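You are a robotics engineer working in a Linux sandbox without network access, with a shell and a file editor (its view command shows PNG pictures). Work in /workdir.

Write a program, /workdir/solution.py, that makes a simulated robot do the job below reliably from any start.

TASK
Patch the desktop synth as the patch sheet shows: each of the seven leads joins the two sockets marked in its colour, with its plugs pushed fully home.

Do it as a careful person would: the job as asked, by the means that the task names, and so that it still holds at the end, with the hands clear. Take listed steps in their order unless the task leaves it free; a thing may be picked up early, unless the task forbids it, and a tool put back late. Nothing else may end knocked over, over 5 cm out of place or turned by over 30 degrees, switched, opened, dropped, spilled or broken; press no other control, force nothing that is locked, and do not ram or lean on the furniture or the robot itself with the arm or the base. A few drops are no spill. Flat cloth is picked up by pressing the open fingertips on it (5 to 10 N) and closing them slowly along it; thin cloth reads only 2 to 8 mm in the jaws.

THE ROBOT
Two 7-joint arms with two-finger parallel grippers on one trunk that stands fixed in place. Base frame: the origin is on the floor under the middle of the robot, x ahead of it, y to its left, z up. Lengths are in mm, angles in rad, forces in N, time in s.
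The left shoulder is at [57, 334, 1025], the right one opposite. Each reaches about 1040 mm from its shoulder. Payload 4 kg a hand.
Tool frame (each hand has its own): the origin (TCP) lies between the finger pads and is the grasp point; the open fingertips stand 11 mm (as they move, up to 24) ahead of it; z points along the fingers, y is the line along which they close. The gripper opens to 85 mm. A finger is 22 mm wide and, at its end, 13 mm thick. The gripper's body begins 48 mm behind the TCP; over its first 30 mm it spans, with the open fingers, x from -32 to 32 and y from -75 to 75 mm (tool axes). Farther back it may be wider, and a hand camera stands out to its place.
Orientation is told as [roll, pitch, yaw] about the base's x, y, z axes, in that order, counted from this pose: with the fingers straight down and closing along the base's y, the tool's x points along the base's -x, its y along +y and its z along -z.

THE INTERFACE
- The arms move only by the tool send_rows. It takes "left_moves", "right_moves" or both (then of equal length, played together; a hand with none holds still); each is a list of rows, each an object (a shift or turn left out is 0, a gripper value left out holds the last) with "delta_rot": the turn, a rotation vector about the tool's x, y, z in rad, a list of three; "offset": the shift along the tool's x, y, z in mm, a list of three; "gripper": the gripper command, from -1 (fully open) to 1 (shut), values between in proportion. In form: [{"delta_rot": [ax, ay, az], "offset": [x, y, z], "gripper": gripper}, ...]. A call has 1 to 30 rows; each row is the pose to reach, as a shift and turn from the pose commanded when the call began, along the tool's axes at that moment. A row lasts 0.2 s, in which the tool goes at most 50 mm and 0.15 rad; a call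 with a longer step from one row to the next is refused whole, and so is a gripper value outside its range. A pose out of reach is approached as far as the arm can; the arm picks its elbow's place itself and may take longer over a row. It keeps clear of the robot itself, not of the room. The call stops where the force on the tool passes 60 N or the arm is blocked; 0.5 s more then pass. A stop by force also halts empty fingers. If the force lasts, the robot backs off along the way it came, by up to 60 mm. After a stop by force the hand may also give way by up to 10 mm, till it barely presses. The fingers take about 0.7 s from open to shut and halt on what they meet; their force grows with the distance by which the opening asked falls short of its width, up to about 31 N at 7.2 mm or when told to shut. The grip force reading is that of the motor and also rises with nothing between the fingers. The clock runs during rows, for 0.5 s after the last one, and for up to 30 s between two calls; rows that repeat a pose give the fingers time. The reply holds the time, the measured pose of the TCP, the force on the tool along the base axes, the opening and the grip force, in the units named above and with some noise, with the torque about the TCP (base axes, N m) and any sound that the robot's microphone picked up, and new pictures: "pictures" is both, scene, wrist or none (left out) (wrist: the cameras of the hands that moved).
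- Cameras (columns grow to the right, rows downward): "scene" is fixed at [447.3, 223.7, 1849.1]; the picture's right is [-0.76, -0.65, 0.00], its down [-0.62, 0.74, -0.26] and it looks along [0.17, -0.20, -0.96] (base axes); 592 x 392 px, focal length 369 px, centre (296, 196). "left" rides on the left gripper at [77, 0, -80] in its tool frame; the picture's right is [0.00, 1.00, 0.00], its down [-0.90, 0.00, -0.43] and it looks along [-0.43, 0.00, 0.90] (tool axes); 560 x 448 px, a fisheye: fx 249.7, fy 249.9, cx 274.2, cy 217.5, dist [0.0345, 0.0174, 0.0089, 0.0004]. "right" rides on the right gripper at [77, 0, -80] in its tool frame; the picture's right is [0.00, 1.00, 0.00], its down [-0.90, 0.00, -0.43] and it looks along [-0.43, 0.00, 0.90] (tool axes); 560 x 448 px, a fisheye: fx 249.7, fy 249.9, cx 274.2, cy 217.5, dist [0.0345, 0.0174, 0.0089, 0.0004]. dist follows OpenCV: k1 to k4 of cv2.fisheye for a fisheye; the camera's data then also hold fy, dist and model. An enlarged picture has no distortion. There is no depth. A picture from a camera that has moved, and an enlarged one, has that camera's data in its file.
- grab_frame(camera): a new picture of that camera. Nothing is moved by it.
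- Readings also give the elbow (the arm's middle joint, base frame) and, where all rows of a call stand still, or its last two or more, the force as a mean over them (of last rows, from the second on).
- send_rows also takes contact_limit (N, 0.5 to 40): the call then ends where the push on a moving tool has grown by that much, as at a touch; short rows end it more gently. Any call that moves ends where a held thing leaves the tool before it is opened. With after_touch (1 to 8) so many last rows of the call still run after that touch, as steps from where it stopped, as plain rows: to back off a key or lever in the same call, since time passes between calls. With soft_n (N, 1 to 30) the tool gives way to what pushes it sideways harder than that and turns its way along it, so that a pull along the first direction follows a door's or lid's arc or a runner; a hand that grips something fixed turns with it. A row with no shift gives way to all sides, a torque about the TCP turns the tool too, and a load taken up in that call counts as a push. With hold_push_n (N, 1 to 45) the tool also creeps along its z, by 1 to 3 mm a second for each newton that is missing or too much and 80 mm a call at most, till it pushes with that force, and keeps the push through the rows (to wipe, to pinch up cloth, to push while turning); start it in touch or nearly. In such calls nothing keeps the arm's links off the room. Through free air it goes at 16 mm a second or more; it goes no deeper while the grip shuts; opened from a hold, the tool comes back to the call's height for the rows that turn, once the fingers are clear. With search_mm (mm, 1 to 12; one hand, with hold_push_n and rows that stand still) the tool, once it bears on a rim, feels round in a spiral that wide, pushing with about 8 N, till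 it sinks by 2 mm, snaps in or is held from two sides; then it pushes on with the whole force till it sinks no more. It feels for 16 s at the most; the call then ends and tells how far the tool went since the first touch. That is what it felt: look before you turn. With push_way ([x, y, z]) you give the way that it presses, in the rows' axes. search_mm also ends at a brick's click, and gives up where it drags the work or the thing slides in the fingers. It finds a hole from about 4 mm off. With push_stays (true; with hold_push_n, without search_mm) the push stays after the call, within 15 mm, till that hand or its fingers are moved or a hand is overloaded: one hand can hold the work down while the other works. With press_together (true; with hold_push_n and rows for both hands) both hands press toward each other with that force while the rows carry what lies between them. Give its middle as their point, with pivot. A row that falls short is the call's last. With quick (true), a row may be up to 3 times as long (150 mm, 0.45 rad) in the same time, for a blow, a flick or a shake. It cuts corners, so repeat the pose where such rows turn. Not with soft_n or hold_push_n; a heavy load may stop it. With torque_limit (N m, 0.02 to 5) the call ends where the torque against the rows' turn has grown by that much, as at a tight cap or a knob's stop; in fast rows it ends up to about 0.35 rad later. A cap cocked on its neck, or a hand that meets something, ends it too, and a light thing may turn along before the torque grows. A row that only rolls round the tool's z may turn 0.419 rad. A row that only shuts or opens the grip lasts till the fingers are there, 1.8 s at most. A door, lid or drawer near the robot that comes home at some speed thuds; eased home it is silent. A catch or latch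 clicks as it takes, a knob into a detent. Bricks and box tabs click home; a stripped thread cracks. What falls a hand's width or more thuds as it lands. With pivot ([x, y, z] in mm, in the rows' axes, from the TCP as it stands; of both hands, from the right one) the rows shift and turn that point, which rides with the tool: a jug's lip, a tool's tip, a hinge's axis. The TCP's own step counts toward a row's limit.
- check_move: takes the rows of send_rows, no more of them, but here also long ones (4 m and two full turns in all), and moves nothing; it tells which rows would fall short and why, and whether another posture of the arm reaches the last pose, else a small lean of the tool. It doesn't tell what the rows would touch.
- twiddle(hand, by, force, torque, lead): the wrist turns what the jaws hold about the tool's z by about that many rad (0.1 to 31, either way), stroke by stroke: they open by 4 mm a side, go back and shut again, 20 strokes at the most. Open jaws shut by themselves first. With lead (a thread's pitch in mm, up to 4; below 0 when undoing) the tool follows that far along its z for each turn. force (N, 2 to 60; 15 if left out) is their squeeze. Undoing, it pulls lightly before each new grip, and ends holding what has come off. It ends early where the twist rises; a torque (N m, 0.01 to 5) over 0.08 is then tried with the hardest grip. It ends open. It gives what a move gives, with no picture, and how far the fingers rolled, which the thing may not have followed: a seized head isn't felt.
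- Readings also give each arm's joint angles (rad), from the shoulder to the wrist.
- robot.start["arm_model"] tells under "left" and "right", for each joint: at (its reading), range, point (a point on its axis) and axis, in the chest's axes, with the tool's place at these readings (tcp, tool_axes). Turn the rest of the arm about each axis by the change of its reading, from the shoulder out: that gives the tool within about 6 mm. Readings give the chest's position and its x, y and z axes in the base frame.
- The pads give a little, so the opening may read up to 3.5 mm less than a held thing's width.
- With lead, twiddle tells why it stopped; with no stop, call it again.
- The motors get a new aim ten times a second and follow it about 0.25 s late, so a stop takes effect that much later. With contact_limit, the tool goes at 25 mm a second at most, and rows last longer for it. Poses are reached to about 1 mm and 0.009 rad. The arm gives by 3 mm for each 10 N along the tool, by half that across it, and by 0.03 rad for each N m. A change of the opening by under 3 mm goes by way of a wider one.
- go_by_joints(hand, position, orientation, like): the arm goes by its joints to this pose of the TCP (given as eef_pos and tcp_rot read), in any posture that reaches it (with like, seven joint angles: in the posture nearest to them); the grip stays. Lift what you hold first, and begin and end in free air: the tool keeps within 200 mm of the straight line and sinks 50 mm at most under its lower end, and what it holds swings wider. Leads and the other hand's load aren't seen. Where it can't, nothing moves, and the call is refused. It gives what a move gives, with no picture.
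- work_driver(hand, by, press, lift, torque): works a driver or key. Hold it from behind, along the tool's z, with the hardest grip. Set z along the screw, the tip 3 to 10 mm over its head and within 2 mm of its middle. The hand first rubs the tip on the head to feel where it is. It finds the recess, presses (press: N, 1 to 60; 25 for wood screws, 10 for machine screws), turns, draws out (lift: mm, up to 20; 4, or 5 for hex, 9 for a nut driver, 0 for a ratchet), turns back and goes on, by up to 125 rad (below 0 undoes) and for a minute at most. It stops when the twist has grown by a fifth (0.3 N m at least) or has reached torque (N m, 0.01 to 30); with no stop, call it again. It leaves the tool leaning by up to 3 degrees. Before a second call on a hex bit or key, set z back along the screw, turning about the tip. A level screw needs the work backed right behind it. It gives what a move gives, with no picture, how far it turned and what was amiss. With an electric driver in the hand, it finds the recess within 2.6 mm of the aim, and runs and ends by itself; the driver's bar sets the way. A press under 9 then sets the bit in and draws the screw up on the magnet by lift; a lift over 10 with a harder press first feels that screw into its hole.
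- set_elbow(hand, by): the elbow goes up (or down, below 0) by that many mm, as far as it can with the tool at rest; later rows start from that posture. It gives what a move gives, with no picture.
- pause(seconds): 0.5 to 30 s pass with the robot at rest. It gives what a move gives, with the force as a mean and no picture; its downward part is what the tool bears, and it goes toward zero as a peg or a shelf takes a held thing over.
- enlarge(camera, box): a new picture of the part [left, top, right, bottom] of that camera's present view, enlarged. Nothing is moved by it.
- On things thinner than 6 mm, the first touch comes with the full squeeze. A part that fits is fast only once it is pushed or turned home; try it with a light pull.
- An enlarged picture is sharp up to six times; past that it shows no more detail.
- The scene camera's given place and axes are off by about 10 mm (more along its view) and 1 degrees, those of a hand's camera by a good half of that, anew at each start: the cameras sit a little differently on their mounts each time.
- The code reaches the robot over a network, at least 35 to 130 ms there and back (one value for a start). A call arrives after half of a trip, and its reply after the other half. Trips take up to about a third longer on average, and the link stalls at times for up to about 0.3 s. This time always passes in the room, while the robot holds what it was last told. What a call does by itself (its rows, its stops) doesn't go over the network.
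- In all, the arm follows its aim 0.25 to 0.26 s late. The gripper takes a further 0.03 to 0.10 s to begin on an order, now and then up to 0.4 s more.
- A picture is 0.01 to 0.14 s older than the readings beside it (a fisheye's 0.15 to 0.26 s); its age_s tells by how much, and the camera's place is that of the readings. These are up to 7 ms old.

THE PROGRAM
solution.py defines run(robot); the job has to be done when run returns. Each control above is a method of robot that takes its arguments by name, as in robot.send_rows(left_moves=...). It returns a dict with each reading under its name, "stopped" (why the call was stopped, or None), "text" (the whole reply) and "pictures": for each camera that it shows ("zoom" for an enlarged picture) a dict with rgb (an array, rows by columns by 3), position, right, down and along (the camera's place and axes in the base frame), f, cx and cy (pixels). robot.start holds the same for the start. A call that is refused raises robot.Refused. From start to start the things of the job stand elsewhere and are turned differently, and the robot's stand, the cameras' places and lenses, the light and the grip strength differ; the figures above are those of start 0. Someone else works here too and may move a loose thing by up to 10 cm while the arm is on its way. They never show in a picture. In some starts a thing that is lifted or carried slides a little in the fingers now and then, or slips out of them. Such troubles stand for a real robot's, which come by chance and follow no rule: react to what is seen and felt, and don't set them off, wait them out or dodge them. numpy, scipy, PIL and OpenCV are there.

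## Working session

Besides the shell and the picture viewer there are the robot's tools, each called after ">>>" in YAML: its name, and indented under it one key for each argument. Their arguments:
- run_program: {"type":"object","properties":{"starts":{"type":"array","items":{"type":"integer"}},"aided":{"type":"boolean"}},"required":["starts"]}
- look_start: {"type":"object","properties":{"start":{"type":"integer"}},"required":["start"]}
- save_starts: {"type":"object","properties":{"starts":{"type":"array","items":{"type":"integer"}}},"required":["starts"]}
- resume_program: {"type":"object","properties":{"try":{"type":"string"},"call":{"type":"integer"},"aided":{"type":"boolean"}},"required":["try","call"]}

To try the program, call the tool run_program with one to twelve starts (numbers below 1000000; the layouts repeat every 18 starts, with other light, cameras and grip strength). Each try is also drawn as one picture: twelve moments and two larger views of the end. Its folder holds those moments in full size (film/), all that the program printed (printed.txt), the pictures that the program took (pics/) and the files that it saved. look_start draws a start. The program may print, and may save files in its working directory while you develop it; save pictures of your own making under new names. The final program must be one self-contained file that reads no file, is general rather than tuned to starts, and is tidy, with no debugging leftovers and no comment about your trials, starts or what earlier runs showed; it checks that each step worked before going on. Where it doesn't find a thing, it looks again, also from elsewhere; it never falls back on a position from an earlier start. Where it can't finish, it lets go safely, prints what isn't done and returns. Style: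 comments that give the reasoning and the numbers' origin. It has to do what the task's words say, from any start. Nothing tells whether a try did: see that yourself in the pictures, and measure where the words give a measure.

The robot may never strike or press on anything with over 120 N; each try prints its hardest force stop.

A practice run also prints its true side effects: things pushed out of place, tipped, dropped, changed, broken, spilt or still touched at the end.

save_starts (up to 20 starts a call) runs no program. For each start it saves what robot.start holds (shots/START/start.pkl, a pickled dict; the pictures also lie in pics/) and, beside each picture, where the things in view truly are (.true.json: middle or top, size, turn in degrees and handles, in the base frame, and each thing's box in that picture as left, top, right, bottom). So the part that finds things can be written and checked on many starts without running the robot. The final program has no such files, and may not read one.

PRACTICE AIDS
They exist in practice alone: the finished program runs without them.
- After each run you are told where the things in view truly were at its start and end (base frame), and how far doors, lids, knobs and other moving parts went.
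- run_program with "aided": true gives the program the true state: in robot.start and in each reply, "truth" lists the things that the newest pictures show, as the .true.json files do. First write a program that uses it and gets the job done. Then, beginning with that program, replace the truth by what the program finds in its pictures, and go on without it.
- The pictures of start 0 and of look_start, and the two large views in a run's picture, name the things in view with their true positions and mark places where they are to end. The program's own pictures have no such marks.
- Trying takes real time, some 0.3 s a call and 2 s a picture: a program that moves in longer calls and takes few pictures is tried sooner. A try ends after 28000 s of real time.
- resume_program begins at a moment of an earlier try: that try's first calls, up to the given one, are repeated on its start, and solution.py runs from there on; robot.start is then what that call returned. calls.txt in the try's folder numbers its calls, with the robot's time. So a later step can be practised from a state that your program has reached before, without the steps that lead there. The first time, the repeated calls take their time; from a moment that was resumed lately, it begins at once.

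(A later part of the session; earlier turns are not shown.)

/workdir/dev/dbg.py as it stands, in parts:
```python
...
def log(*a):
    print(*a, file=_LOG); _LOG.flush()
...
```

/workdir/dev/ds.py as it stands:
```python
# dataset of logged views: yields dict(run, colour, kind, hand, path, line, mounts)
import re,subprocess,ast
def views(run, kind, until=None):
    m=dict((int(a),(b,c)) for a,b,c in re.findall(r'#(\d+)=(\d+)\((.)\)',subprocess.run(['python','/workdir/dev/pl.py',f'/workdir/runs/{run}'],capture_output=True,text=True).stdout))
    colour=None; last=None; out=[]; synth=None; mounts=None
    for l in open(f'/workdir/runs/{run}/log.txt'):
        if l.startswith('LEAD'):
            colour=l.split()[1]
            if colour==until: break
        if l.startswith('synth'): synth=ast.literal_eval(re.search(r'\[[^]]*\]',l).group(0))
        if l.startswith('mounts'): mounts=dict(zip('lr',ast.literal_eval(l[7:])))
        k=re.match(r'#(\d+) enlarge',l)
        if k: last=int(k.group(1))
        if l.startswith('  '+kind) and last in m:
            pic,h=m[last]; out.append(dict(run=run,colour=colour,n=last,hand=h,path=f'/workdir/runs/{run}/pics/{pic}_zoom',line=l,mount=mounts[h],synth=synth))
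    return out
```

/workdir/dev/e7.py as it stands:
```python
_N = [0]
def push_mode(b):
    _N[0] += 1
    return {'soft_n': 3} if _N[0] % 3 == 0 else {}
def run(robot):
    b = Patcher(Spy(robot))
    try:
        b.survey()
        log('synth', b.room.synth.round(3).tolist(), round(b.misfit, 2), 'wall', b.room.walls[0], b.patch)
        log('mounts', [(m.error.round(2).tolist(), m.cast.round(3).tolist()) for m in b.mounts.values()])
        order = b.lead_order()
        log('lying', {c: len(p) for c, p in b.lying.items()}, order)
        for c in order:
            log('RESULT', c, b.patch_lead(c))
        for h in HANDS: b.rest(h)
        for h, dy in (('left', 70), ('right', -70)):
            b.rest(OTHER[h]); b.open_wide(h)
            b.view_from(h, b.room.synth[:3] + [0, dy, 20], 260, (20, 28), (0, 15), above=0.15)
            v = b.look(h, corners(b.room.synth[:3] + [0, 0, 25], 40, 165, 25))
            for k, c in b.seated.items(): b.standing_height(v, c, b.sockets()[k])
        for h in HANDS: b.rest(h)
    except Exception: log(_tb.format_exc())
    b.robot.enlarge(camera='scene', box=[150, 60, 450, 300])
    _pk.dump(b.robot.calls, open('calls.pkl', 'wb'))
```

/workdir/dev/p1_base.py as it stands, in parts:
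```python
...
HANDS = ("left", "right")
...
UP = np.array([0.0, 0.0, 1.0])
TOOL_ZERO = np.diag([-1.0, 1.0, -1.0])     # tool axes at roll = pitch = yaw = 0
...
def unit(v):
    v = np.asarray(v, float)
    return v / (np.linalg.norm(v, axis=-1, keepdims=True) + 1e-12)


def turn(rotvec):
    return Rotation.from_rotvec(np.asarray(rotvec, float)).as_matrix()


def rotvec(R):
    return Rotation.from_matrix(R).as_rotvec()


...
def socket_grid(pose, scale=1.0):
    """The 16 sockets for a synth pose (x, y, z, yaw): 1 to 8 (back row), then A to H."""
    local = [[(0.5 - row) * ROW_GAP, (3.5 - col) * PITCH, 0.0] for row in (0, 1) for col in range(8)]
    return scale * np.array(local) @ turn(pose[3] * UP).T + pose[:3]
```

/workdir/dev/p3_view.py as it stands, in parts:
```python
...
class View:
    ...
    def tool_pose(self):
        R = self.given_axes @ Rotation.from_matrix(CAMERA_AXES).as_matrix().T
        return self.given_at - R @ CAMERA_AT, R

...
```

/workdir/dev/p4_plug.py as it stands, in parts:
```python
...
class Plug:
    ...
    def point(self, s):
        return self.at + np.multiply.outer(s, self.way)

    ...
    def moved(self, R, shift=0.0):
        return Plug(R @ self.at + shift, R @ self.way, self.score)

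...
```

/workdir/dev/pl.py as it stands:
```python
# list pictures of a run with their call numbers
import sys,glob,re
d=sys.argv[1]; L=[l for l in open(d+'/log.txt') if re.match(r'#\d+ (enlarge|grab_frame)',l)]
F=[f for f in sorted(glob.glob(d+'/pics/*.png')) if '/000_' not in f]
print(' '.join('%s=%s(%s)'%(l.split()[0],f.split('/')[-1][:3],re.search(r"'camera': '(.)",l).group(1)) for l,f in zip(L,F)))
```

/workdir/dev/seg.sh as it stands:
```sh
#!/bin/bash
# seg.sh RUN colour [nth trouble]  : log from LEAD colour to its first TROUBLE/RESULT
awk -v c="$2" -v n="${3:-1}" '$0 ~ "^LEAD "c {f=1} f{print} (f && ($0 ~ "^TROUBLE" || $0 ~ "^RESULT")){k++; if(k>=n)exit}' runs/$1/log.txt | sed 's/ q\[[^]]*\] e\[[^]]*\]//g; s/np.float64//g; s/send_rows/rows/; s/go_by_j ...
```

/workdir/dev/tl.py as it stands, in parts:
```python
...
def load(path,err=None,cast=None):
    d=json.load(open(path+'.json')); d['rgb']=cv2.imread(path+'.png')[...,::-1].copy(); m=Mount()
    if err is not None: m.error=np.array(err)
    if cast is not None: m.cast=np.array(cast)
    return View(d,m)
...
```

```bash
cd /workdir && cat > dev/t23.py <<'E'
exec(open('/workdir/dev/tl.py').read()); exec(open('/workdir/dev/ds.py').read())
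PATCH={'red': [0, 9], 'yellow': [1, 11], 'white': [2, 12], 'green': [3, 10], 'blue': [5, 14], 'orange': [6, 15], 'purple': [7, 13]}
for run,until in [a.split(':') for a in sys.argv[1:]]:
    calls={c[0]:c for c in pickle.load(open(f'/workdir/runs/{run}/calls.pkl','rb'))}
    L=open(f'/workdir/runs/{run}/log.txt').read().split('\n')
    for d in views(run,'in hand',until):
        tr=[t for t in calls[d['n']][3].get('truth',[]) if t['name']==d['colour']+' synth plug']
        if not tr: continue
        v=load(d['path'],*d['mount']); p,R=v.tool_pose()
        old=ast.literal_eval(re.search(r'in hand \w+ (\[[^]]*\])',d['line']).group(1))
        f=ast.literal_eval(re.search(r'-> (\[.*\)\])',d['line']).group(1))[0]
        pl=Plug(f[0],f[1]).moved(R,p); po=Plug(old,f[1]).moved(R,p); t=min(tr,key=lambda t:np.linalg.norm(np.array(t['centre'])-pl.point(-8)))
        ahead=unit(R[:,2]*[1,1,0]); B=np.array([ahead,np.cross(UP,ahead),UP])
        # truth of the seated plug
        later=[t2 for n in range(d['n']+1,d['n']+22) if n in calls for t2 in calls[n][3].get('truth',[]) if t2['name']==t['name'] and t2['centre'][2]<806 and np.linalg.norm(np.array(t2['centre'])[:2]-t['centre'][:2])<10]
        S=socket_grid(np.array(d['synth'])); s=S[np.linalg.norm(S-pl.at,axis=1).argmin()]
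        i=[k for k,l in enumerate(L) if l==d['line'].rstrip('\n')][0]; rings=ast.literal_eval(L[i+1][8:]); off=np.r_[np.median(rings,0),0] if rings else np.zeros(3)
        pecks=[]
        for l in L[i+1:]:
            if 'entered' in l: pecks.append(l.split()[1])
            if 'pushed' in l or 'TROUBLE' in l: break
        es=(s-np.array(later[0]['centre'])+8*UP) if later else np.full(3,np.nan)
        print(run[4:],d['colour'][:3],d['hand'],'est-true',B@(pl.point(-8)-t['centre']),'old-true',B@(po.point(-8)-t['centre']),'tilt',t.get('tilt'),'| survey-true',B@es,'ringoff',(B@off)[:2],pecks,f[2])
E
python dev/t23.py 011_start3:blue 011_start8:x 011_start12:orange 011_start15:orange 011_start16:orange
```

```text
start3 gre l est-true [ 0.75 -0.99  0.54] old-true [-2.26  0.22  2.32] tilt 2 | survey-true [-0.69 -0.5   0.85] ringoff [-0.89  0.1 ] ['0'] 0.71Traceback (most recent call last):
  File "/workdir/dev/t23.py", line 9, in <module>
    v=load(d['path'],*d['mount']); p,R=v.tool_pose()
  File "<string>", line 6, in load
FileNotFoundError: [Errno 2] No such file or directory: '/workdir/runs/011_start3/pics/100_zoom.json'
```

```bash
cd /workdir && ls runs/011_start3/pics | head -50 | tr '\n' ' '; ls runs/011_start3/pics/*.png | wc -l; sed -i "s/F=\[f for f in sorted(glob.glob(d+'\/pics\/\*.png'))/F=[f for f in sorted(glob.glob(d+'\/pics\/*.png'),key=lambda f:int(f.split('\/')[-1].split('_')[0]))/; s/f.split('\/')\[-1\]\[:3\]/f.split('\/')[-1].split('_')[0]/" dev/pl.py; python dev/t23.py 011_start3:blue 011_start8:x 011_start12:orange 011_start15:orange 011_start16:orange
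```

```text
000_left.json 000_left.png 000_right.json 000_right.png 000_scene.json 000_scene.png 007_zoom.json 007_zoom.png 009_zoom.json 009_zoom.png 010_right.json 010_right.png 013_zoom.json 013_zoom.png 015_zoom.json 015_zoom.png 018_zoom.json 018_zoom.png 022_zoom.json 022_zoom.png 023_left.json 023_left.png 025_zoom.json 025_zoom.png 028_zoom.json 028_zoom.png 030_zoom.json 030_zoom.png 034_zoom.json 034_zoom.png 037_right.json 037_right.png 038_zoom.json 038_zoom.png 040_right.json 040_right.png 041_zoom.json 041_zoom.png 045_zoom.json 045_zoom.png 048_zoom.json 048_zoom.png 052_zoom.json 052_zoom.png 056_zoom.json 056_zoom.png 067_zoom.json 067_zoom.png 070_zoom.json 070_zoom.png 238
start3 gre l est-true [ 0.75 -0.99  0.54] old-true [-2.26  0.22  2.32] tilt 2 | survey-true [-0.69 -0.5   0.85] ringoff [-0.89  0.1 ] ['0'] 0.71
start3 gre r est-true [0.5  0.78 0.62] old-true [-0.68  0.28  1.47] tilt 1 | survey-true [-0.01  1.01  0.85] ringoff [-0.47 -0.31] ['0'] 1.0
start3 yel r est-true [ 1.58  0.45 -0.44] old-true [1.6  0.15 0.27] tilt 1 | survey-true [-0.33  0.49  0.85] ringoff [ 0.33 -0.12] ['0'] 1.0
start3 yel l est-true [-1.37 -1.18 -2.46] old-true [ 1.07 -0.08 -1.  ] tilt 1 | survey-true [-1.34 -0.24  0.85] ringoff [ 0.56 -0.35] ['0'] 0.72
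start8 yel r est-true [ 2.15 -1.   -0.53] old-true [ 0.59 -0.01 -0.48] tilt 1 | survey-true [0.07 0.09 0.02] ringoff [-0.02 -0.28] ['0'] 0.87
start8 yel l est-true [ 0.36 -1.58 -0.66] old-true [-0.56 -0.89 -1.16] tilt 1 | survey-true [0.01 0.1  0.02] ringoff [-0.91 -0.67] ['0'] 0.69
start8 gre l est-true [ 0.92 -0.84 -0.55] old-true [ 1.26 -0.14 -1.64] tilt 1 | survey-true [-0.06  0.11  0.02] ringoff [-0.65 -0.88] ['0'] 0.7
start8 gre r est-true [ 1.84 -1.3  -0.67] old-true [ 1.19  0.1  -0.4 ] tilt 0 | survey-true [0.04 0.06 0.02] ringoff [ 0.11 -0.58] ['0'] 0.78
start8 blu l est-true [ 1.46 -1.02 -4.13] old-true [ 0.6  -0.32 -1.45] tilt 0 | survey-true [-0.11 -0.02  0.02] ringoff [-0.32 -0.6 ] ['0'] 0.53
start8 blu r est-true [-1.06 -0.01  0.14] old-true [ 0.49  0.78 -0.4 ] tilt 1 | survey-true [-0.02  0.17  0.02] ringoff [-0.3  -0.93] ['0', '4', '-4'] 0.53
start8 whi l est-true [ 1.11 -1.   -1.44] old-true [-0.1  -0.4  -0.21] tilt 1 | survey-true [nan nan nan] ringoff [-1.14 -0.2 ] ['0'] 0.73
start8 red r est-true [ 3.91 -1.61 -2.2 ] old-true [ 2.48 -0.31  0.1 ] tilt 1 | survey-true [ 0.81 -0.72  0.02] ringoff [-0.69 -0.17] ['0'] 0.75
start8 red l est-true [ 2.24 -0.64 -1.49] old-true [ 2.4   0.16 -1.38] tilt 1 | survey-true [0.77 0.8  0.02] ringoff [-1.29 -0.18] ['0'] 0.87
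start12 yel r est-true [ 2.   -0.09 -1.15] old-true [1.12 0.5  1.49] tilt 0 | survey-true [ 0.59 -0.25 -0.32] ringoff [-0.3   0.57] ['0'] 0.91
start12 yel l est-true [ 3.62 -0.06 -1.79] old-true [ 0.38 -0.05 -0.8 ] tilt 1 | survey-true [ 0.69  0.23 -0.32] ringoff [ 0.14 -0.45] ['0'] 0.82
start12 gre r est-true [ 2.9   0.64 -2.08] old-true [ 1.18  0.94 -0.1 ] tilt 0 | survey-true [ 0.33 -0.23 -0.32] ringoff [0.04 0.18] ['0'] 0.66
start12 gre l est-true [ 3.4  -0.03 -2.79] old-true [-1.34  0.06 -3.01] tilt 2 | survey-true [ 0.13  0.2  -0.32] ringoff [-0.19 -0.14] ['0'] 1.0
start15 yel r est-true [ 1.11 -0.14 -1.88] old-true [ 0.35  0.36 -1.08] tilt 1 | survey-true [-0.02 -0.03 -0.96] ringoff [-2.1  -0.03] ['0'] 0.91
start15 yel l est-true [ 3.59 -0.38 -3.33] old-true [-0.08 -0.   -1.1 ] tilt 1 | survey-true [ 0.81  0.72 -0.96] ringoff [-0.31 -0.56] ['0'] 0.75
start15 gre r est-true [ 2.24 -0.01 -3.73] old-true [ 0.81  0.48 -2.28] tilt 1 | survey-true [ 0.63 -0.79 -0.96] ringoff [-1.46 -0.62] ['0'] 0.86
start15 gre l est-true [ 2.76 -1.02 -2.83] old-true [ 3.12 -0.82 -1.39] tilt 1 | survey-true [ 0.8   0.67 -0.96] ringoff [ 0.48 -0.82] ['0'] 0.76
start16 gre r est-true [ 3.08 -2.89 -2.42] old-true [ 3.46 -0.59 -2.09] tilt 0 | survey-true [ 2.17  0.02 -0.9 ] ringoff [-0.75 -2.68] ['0'] 0.86
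start16 gre l est-true [ 1.67  1.67 -0.71] old-true [1.08 0.37 0.1 ] tilt 1 | survey-true [ 0.42  1.09 -0.9 ] ringoff [-0.45 -0.4 ] ['0'] 0.86
start16 yel r est-true [ 3.23 -2.83 -2.44] old-true [ 1.71 -0.53 -1.25] tilt 1 | survey-true [ 1.53 -0.76 -0.9 ] ringoff [ 0.02 -1.71] ['0'] 1.0
start16 yel l est-true [ 0.62  1.74 -0.27] old-true [ 1.42  0.24 -0.69] tilt 0 | survey-true [ 1.39  1.97 -0.9 ] ringoff [ 0.1  -0.06] ['0'] 0.73
```

```bash
cd /workdir && dev/seg.sh 011_start8 blue 1 150 | tail -36 | head -24;  dev/seg.sh 011_start3 orange 1 150 | tail -22 | head -18; grep -h "entered 0 0" runs/011_start{8,12,15,16,3}/log.txt | head -34 | awk '{printf "%s%s%s %s%s%s | ", $4,$5,$6,$7,$8,$9; if(NR%3==0) print ""}'
```

```text
#320 rows t=568.6  | l [708.3, -91.8, 832.6] F[1.4, -0.1, -0.5] w27.5
  standing blue 1.0 [-0.326, -0.302, -0.372] [([0.126, -0.733, -0.561], 1.0), ([0.126, -0.733, -0.561], 1.0)] T[699, -219, 914]/0 T[715, -101, 803]/0
#322 rows t=571.6 {'contact_limit': 8} | l [694.2, -73.1, 870.8] F[0.2, 0.7, 0.5] w27.5
#323 rows t=573.7  | l [660.7, -41.7, 949.8] F[0.3, -0.4, -0.1] w27.5
#324 joints t=577.7  | l [480.1, 249.5, 1059.9] F[1.0, -0.4, 0.3] w27.5
#325 rows t=579.3  | r [663.7, -145.6, 943.9] F[-0.1, -0.6, 0.5] w14.1
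#326 rows t=580.9  | r [663.3, -145.4, 884.3] F[-0.2, 0.7, -0.8] w14.1
  in hand right [15.2, 0.0, 35.7] [0.55, 0.0, 0.835] -> [([16.2, -0.8, 34.4], [0.549, -0.007, 0.836], 0.53), ([17.6, -0.7, 31.4], [0.546, -0.004, 0.83
  rings [[0.152, -0.834], [0.365, -0.905], [0.375, -0.912]]
#328 rows t=583.0  | r [666.9, -141.7, 864.5] F[-1.0, 0.2, 0.3] w14.1
#329 rows t=583.9  | r [667.6, -142.3, 864.8] F[-0.2, 1.0, 0.4] w14.1
#330 rows t=585.5 {'contact_limit': 7} | r [667.2, -142.6, 862.5] F[-1.2, -0.3, 1.2] w14.1 stopped in row 5 (right hand): the force on the tool change
  entered 0 0 [0.3, 0.0, 31.5] [-1.2, -0.3, 1.2]
#331 rows t=586.3  | r [668.1, -142.6, 866.5] F[-0.9, -0.3, 0.9] w14.1
#332 rows t=587.1  | r [666.1, -143.4, 864.9] F[-0.3, 0.3, -0.3] w14.1
#333 rows t=588.7 {'contact_limit': 7} | r [665.7, -143.4, 862.2] F[-1.0, -0.9, 0.8] w14.1 stopped in row 5 (right hand): the force on the tool change
  entered 4 0 [-0.6, 0.1, 31.4] [-1.0, -0.9, 0.8]
#334 rows t=589.5  | r [665.7, -143.3, 866.3] F[-0.1, 0.0, -0.8] w14.1
#335 rows t=590.5  | r [668.5, -141.9, 865.1] F[0.0, -0.3, 0.1] w14.1
#336 rows t=592.7 {'contact_limit': 7} | r [668.1, -141.6, 853.8] F[-0.9, -0.5, 0.5] w14.1 stopped in row 7 (right hand): the force on the tool change
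  entered -4 0 [0.2, 0.4, 22.7] [-0.9, -0.5, 0.5]
#337 rows t=595.3 {'contact_limit': 24.0} | r [667.1, -142.7, 845.6] F[-1.8, 0.6, 3.8] w14.1 stopped in row 10 (right hand): the force on the tool cha
  pushed right blue [-0.7, -0.5, 14.5] [-1.8, 0.6, 3.8] snap False pitch 29 heading 40
#338 rows t=596.3  | r [668.2, -141.8, 845.2] F[0.2, 1.3, 0.0] w27.7
#313 rows t=516.8  | r [685.6, -202.0, 868.2] F[0.0, -0.6, 0.0] w13.8
#314 rows t=517.6  | r [686.1, -199.7, 867.7] F[-0.9, -0.7, -0.4] w13.8
#315 rows t=518.4  | r [687.2, -202.8, 867.8] F[0.1, 0.3, 0.0] w13.8
#316 rows t=520.1 {'contact_limit': 7} | r [687.6, -201.8, 860.9] F[-1.0, 0.1, 0.3] w13.8 stopped in row 6 (right hand): the force on the tool changed
  entered 0 0 [0.8, -1.0, 27.1] [-1.0, 0.1, 0.3]
#317 rows t=521.1  | r [687.4, -199.7, 869.2] F[-0.1, 0.4, -0.1] w13.8
#318 rows t=521.9  | r [685.8, -202.1, 867.7] F[0.7, 0.4, -0.1] w13.8
#319 rows t=523.7 {'contact_limit': 7} | r [685.8, -202.8, 861.5] F[0.8, 0.7, 1.0] w13.8 stopped in row 7 (right hand): the force on the tool changed 
  entered 4 0 [0.1, -1.0, 28.4] [0.8, 0.7, 1.0]
#320 rows t=524.5  | r [685.5, -200.2, 867.9] F[0.1, 0.1, -0.1] w13.8
#321 rows t=525.5  | r [688.2, -201.1, 868.1] F[-0.3, -0.2, -0.5] w13.8
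#322 rows t=526.2  | r [688.5, -200.1, 869.3] F[-0.3, 0.6, 0.1] w13.8
#323 rows t=527.0  | r [688.5, -199.7, 868.1] F[0.3, -0.4, -0.2] w13.8
#324 rows t=529.1 {'contact_limit': 7} | r [689.0, -199.0, 853.4] F[3.3, 2.5, 2.3] w13.8
  entered -4 0 [1.6, 1.4, 19.2] [3.3, 2.5, 2.3]
#325 rows t=532.6 {'contact_limit': 24.0, 'soft_n': 3} | r [687.9, -199.5, 832.9] F[0.2, 0.8, -0.8] w13.8 heard: snap stopped in row 15 (right hand): 
  pushed right orange [0.943, 1.09, -1.217] [0.2, 0.8, -0.8] snap True pitch 30 heading 42
#326 rows t=533.5  | r [687.9, -199.2, 831.6] F[-0.2, 1.1, -0.1] w27.4
[1.4,0.2,18.8] [3.0,1.4,2.0] | [-0.2,-0.2,18.6] [-0.5,1.1,3.9] | [0.4,0.2,18.8] [-2.1,-2.5,2.9] | 
[0.9,0.4,19.4] [2.5,0.1,3.7] | [-0.7,0.4,19.6] [-0.4,0.8,1.8] | [1.1,0.4,19.0] [2.1,0.8,1.4] | 
[0.6,-0.8,16.5] [0.3,-2.0,0.7] | [0.3,0.0,31.5] [-1.2,-0.3,1.2] | [0.0,-1.2,19.3] [1.3,-2.2,4.4] | 
[2.6,1.6,19.3] [4.1,2.5,1.6] | [0.6,-1.7,18.7] [0.6,-2.5,2.6] | [0.1,-0.4,18.6] [0.2,1.0,3.5] | 
[-0.6,-0.6,18.8] [-0.3,-1.9,2.8] | [1.4,0.1,18.3] [2.5,0.8,2.5] | [1.6,-1.4,19.3] [2.9,-1.8,1.4] | 
[1.4,1.3,17.8] [1.5,1.3,2.0] | [1.6,-1.6,18.9] [1.6,-1.5,2.5] | [1.8,1.3,29.6] [-0.6,-0.2,0.6] | 
[1.0,0.3,31.3] [-0.1,1.0,0.6] | [0.6,0.7,30.2] [0.0,0.2,1.3] | [0.1,0.2,31.2] [-0.1,0.8,1.8] | 
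[-0.1,-0.1,30.3] [-0.3,0.3,0.6] | [0.8,0.4,31.1] [0.0,0.4,1.1] | [0.5,0.2,31.2] [-1.0,0.7,0.3] | 
[0.8,0.1,18.1] [1.8,1.3,2.9] | [1.6,-2.0,18.3] [3.5,-2.2,-0.1] | [1.3,2.1,18.5] [2.8,2.6,0.9] | 
[1.2,-0.8,19.1] [2.8,-2.0,1.1] | [-0.3,0.4,17.7] [0.0,0.1,1.1] | [-1.5,0.3,16.1] [-0.9,-0.1,-0.6] | 
[0.0,-1.1,17.0] [0.2,0.0,-0.2] | [0.6,0.2,17.4] [-0.2,-0.2,-1.0] | [0.2,0.2,16.5] [-0.1,-0.5,-0.9] | 
[0.4,0.2,16.9] [0.4,0.6,-0.5] | 
```

```bash
cd /workdir && cat > dev/t24.py <<'E'
exec(open('/workdir/dev/tl.py').read())
rec=[]
for run in sys.argv[1:]:
    calls=pickle.load(open(f'/workdir/runs/{run}/calls.pkl','rb')); cmd={}; prev={}
    for n,name,kw,r in calls:
        if r.get('time',0)>600: break
        for h in HANDS:
            moved=None
            if name=='go_by_joints' and kw['hand']==h:
                cmd[h]=(np.array(kw['position']),Rotation.from_euler('xyz',kw['orientation']).as_matrix()@TOOL_ZERO); moved=np.zeros(3); prev.pop(h,None)
            elif name=='send_rows' and h+'_moves' in kw and h in cmd:
                row=kw[h+'_moves'][-1]; p,R=cmd[h]; moved=R@np.array(row.get('offset',[0,0,0])); cmd[h]=(p+moved,R@turn(row.get('delta_rot',[0,0,0])))
                if r['stopped']: cmd.pop(h); prev.pop(h,None); continue
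            if moved is not None:
                e=np.array(r[h+'_eef_pos'])-cmd[h][0]; Rm=Rotation.from_euler('xyz',r[h+'_tcp_rot']).as_matrix()@TOOL_ZERO; er=rotvec(Rm@cmd[h][1].T)
                if np.linalg.norm(r[h+'_wrist_force'])<2.5 and np.linalg.norm(e)<8: rec.append((name,moved,e,prev.get(h),er,len(kw.get(h+'_moves',[])),'contact_limit' in kw,run,n))
                prev[h]=e
def st(nm,sel):
    E=np.array([r[2] for r in sel]); print(nm,len(sel),'mean',E.mean(0),'std',E.std(0),'rot std mrad',1000*np.array([r[4] for r in sel]).std(0))
    P=[(r[2],r[3]) for r in sel if r[3] is not None]
    if len(P)>5:
        a,b=np.array([p[0] for p in P]),np.array([p[1] for p in P]); print('   corr with prev',[round(np.corrcoef(a[:,i],b[:,i])[0,1],2) for i in range(3)],'diff std',(a-b).std(0))
    D=np.array([unit(r[1]) for r in sel]); print('   along motion',np.sum(E*D,1).mean().round(2))
L=lambda r:np.linalg.norm(r[1])
st('joints',[r for r in rec if r[0]!='send_rows'])
rows=[r for r in rec if r[0]=='send_rows']
st('still',[r for r in rows if L(r)==0]); st('<4',[r for r in rows if 0<L(r)<4]); st('4-30',[r for r in rows if 4<L(r)<30 and not r[6]]); st('>30',[r for r in rows if 30<L(r) and not r[6]]); st('limited',[r for r in rows if r[6]])
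for r in rec[150:185]: print(r[8],r[0][:4],r[5],r[1],r[2],1000*r[4])
E
python dev/t24.py 011_start8 011_start3 011_start12 011_start15 011_start16
```

```text
joints 273 mean [-0.02  0.02 -0.06] std [0.28 0.33 0.36] rot std mrad [2.55 2.48 2.4 ]
   along motion 0.0
still 116 mean [0.01 0.   0.09] std [0.63 0.51 0.84] rot std mrad [2.39 2.56 2.58]
   corr with prev [np.float64(0.93), np.float64(0.79), np.float64(0.92)] diff std [0.24 0.33 0.33]
   along motion 0.0
<4 57 mean [-0.09  0.03  0.14] std [0.71 0.81 1.6 ] rot std mrad [2.6  3.04 2.82]
   corr with prev [np.float64(0.74), np.float64(0.77), np.float64(0.93)] diff std [0.54 0.55 0.61]
   along motion -0.43
4-30 84 mean [-0.02 -0.07 -0.03] std [0.64 0.68 1.02] rot std mrad [2.68 2.58 2.34]
   corr with prev [np.float64(0.52), np.float64(0.39), np.float64(0.81)] diff std [0.6  0.78 0.62]
   along motion -0.06
>30 371 mean [-0.01 -0.03  0.08] std [0.66 0.69 1.14] rot std mrad [2.45 2.42 2.79]
   corr with prev [np.float64(0.1), np.float64(0.12), np.float64(0.49)] diff std [1.44 2.09 1.16]
   along motion 0.18
limited 24 mean [-0.03  0.03  0.  ] std [0.63 0.63 0.71] rot std mrad [2.6  2.73 2.68]
   corr with prev [np.float64(0.23), np.float64(0.64), np.float64(0.19)] diff std [0.71 0.59 0.87]
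   along motion -0.0
259 send 7 [ -0.01   0.01 -17.  ] [-0.09  0.52  1.68] [-2.02 -1.62 -1.71]
265 go_b 0 [0. 0. 0.] [-0.2   0.05  0.1 ] [-4.68 -2.45 -1.83]
266 send 5 [-32.05  77.35   1.53] [ 0.96 -0.36 -0.69] [4.07 0.26 1.2 ]
267 send 5 [ -0.33  -0.19 -58.08] [ 1.49 -0.87 -1.81] [2.4  1.99 2.5 ]
269 send 3 [ -1.26   0.25 -17.21] [ 1.54  0.18 -1.9 ] [ 6.23 -0.21 -3.66]
270 send 1 [-0.55 -1.19  0.58] [ 1.5   0.37 -0.88] [ 5.2   0.86 -0.36]
271 send 1 [ 0.04 -0.2  -1.03] [ 1.16  0.47 -0.95] [4.16 1.93 2.95]
278 go_b 0 [0. 0. 0.] [-0.2   0.15  0.3 ] [-0.63  0.86  2.59]
279 send 1 [0. 0. 0.] [0.   0.25 0.1 ] [-3.35 -0.95 -1.83]
280 go_b 0 [0. 0. 0.] [ 0.2   0.11 -0.51] [0.06 0.26 0.63]
282 go_b 0 [0. 0. 0.] [ 0.04 -0.61  0.08] [ 0.    0.   -3.07]
283 send 1 [0. 0. 0.] [-0.06 -0.41 -0.02] [ 0.    0.   -3.07]
285 send 3 [ -0.09  -0.33 -57.23] [ 1.03  0.02 -0.49] [-2.4   3.53  4.92]
286 send 1 [ -1.24  -0.36 -22.29] [ 0.37 -0.32 -0.71] [-2.4   3.53  4.85]
287 send 1 [0. 0. 0.] [ 0.47 -0.32 -0.91] [-2.4   3.53  4.85]
288 send 7 [  0.09   0.02 110.42] [-1.02  0.57  0.17] [-1.41 -0.34  2.78]
289 send 18 [-117.22   35.4   194.01] [ 0.1  -0.63  0.16] [0.07 0.06 2.78]
290 send 26 [  -3.06 -519.75   -0.05] [-0.34  0.42 -0.89] [1.55 0.45 2.78]
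291 send 1 [0. 0. 0.] [-0.1  -0.05  0.3 ] [-0.63  0.86  2.59]
292 go_b 0 [0. 0. 0.] [ 0.14 -0.27  0.23] [ 3.4   2.45 -1.64]
295 send 8 [-74.52  90.63 -53.09] [-0.44 -0.2  -0.48] [-1.22 -1.41 -3.08]
297 send 3 [ 23.72  20.38 -18.01] [-0.26 -0.39  0.33] [-3.37 -2.32  4.32]
299 send 1 [0. 0. 0.] [-0.26 -0.39  0.13] [-1.97 -3.75  4.31]
300 send 13 [  11.6   -53.88 -209.65] [0.17 0.4  0.66] [ 0.27 -1.92  0.4 ]
300 send 13 [ -6.84 -64.88 190.38] [ 0.58 -0.31  0.15] [-3.49  0.77  0.9 ]
301 send 1 [0. 0. 0.] [0.07 0.   0.86] [ 0.27 -1.92 -1.6 ]
302 send 5 [-14.1   31.48  49.09] [0.47 0.12 0.56] [ 0.27 -1.92 -1.6 ]
303 go_b 0 [0. 0. 0.] [-0.22  0.16 -0.97] [-1.41 -0.73 -1.89]
306 send 8 [-92.89 -86.41 -54.38] [-0.22  0.48 -0.69] [ 1.84  1.32 -2.27]
308 send 2 [ 14.56 -27.34 -17.63] [-0.09  0.62 -0.15] [ 3.09 -3.52  1.  ]
310 send 1 [0. 0. 0.] [-0.59  0.42 -0.25] [ 0.55 -2.96  0.9 ]
311 send 9 [  0.68  26.88 123.47] [-0.57 -0.16 -0.62] [ 0.85 -1.02  3.85]
311 send 9 [ 14.04 -39.75 -69.57] [ 0.24 -0.16  0.22] [ 3.24 -0.   -3.48]
312 send 7 [123.55   6.88 -19.75] [-0.22 -0.04 -0.07] [-2.57  1.46  1.97]
312 send 7 [111.38  14.26 -19.82] [ 0.56 -0.22  0.15] [ 0.68 -3.45 -3.78]
```

```bash
cd /workdir; ls dev; wc -l dev/p*.py dev/dbg.py dev/e7.py; cat dev/b.sh
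```

```text
b.sh
cam0.py
dbg.py
ds.py
e1.py
e2.py
e3.py
e4.py
e5.py
e6.py
e7.py
kin0.py
lib0.py
mont.py
p1_base.py
p2_arm.py
p3_view.py
p4_plug.py
p4b_sheet.py
p5_move.py
p6_survey.py
p7_hand.py
p7_job.py
p7_old.py
p8_job.py
pl.py
seg.sh
t1.py
t10.py
t11.py
t12.py
t13.py
t14.py
t15.py
t2.py
t20.py
t21.py
t22.py
t23.py
t24.py
t3.py
t4.py
t5.py
t6.py
t7.py
t8.py
t9.py
tl.py
vis0.py
    68 dev/p1_base.py
   139 dev/p2_arm.py
   152 dev/p3_view.py
   235 dev/p4_plug.py
    61 dev/p4b_sheet.py
   223 dev/p5_move.py
   147 dev/p6_survey.py
   311 dev/p7_hand.py
   325 dev/p7_job.py
   325 dev/p7_old.py
   250 dev/p8_job.py
     5 dev/pl.py
    35 dev/dbg.py
    24 dev/e7.py
  2300 total
#!/bin/bash
cd /workdir/dev; cat p1_base.py p2_arm.py p3_view.py p4_plug.py p4b_sheet.py p5_move.py p6_survey.py "$@" > ../solution.py; python -m py_compile ../solution.py
```

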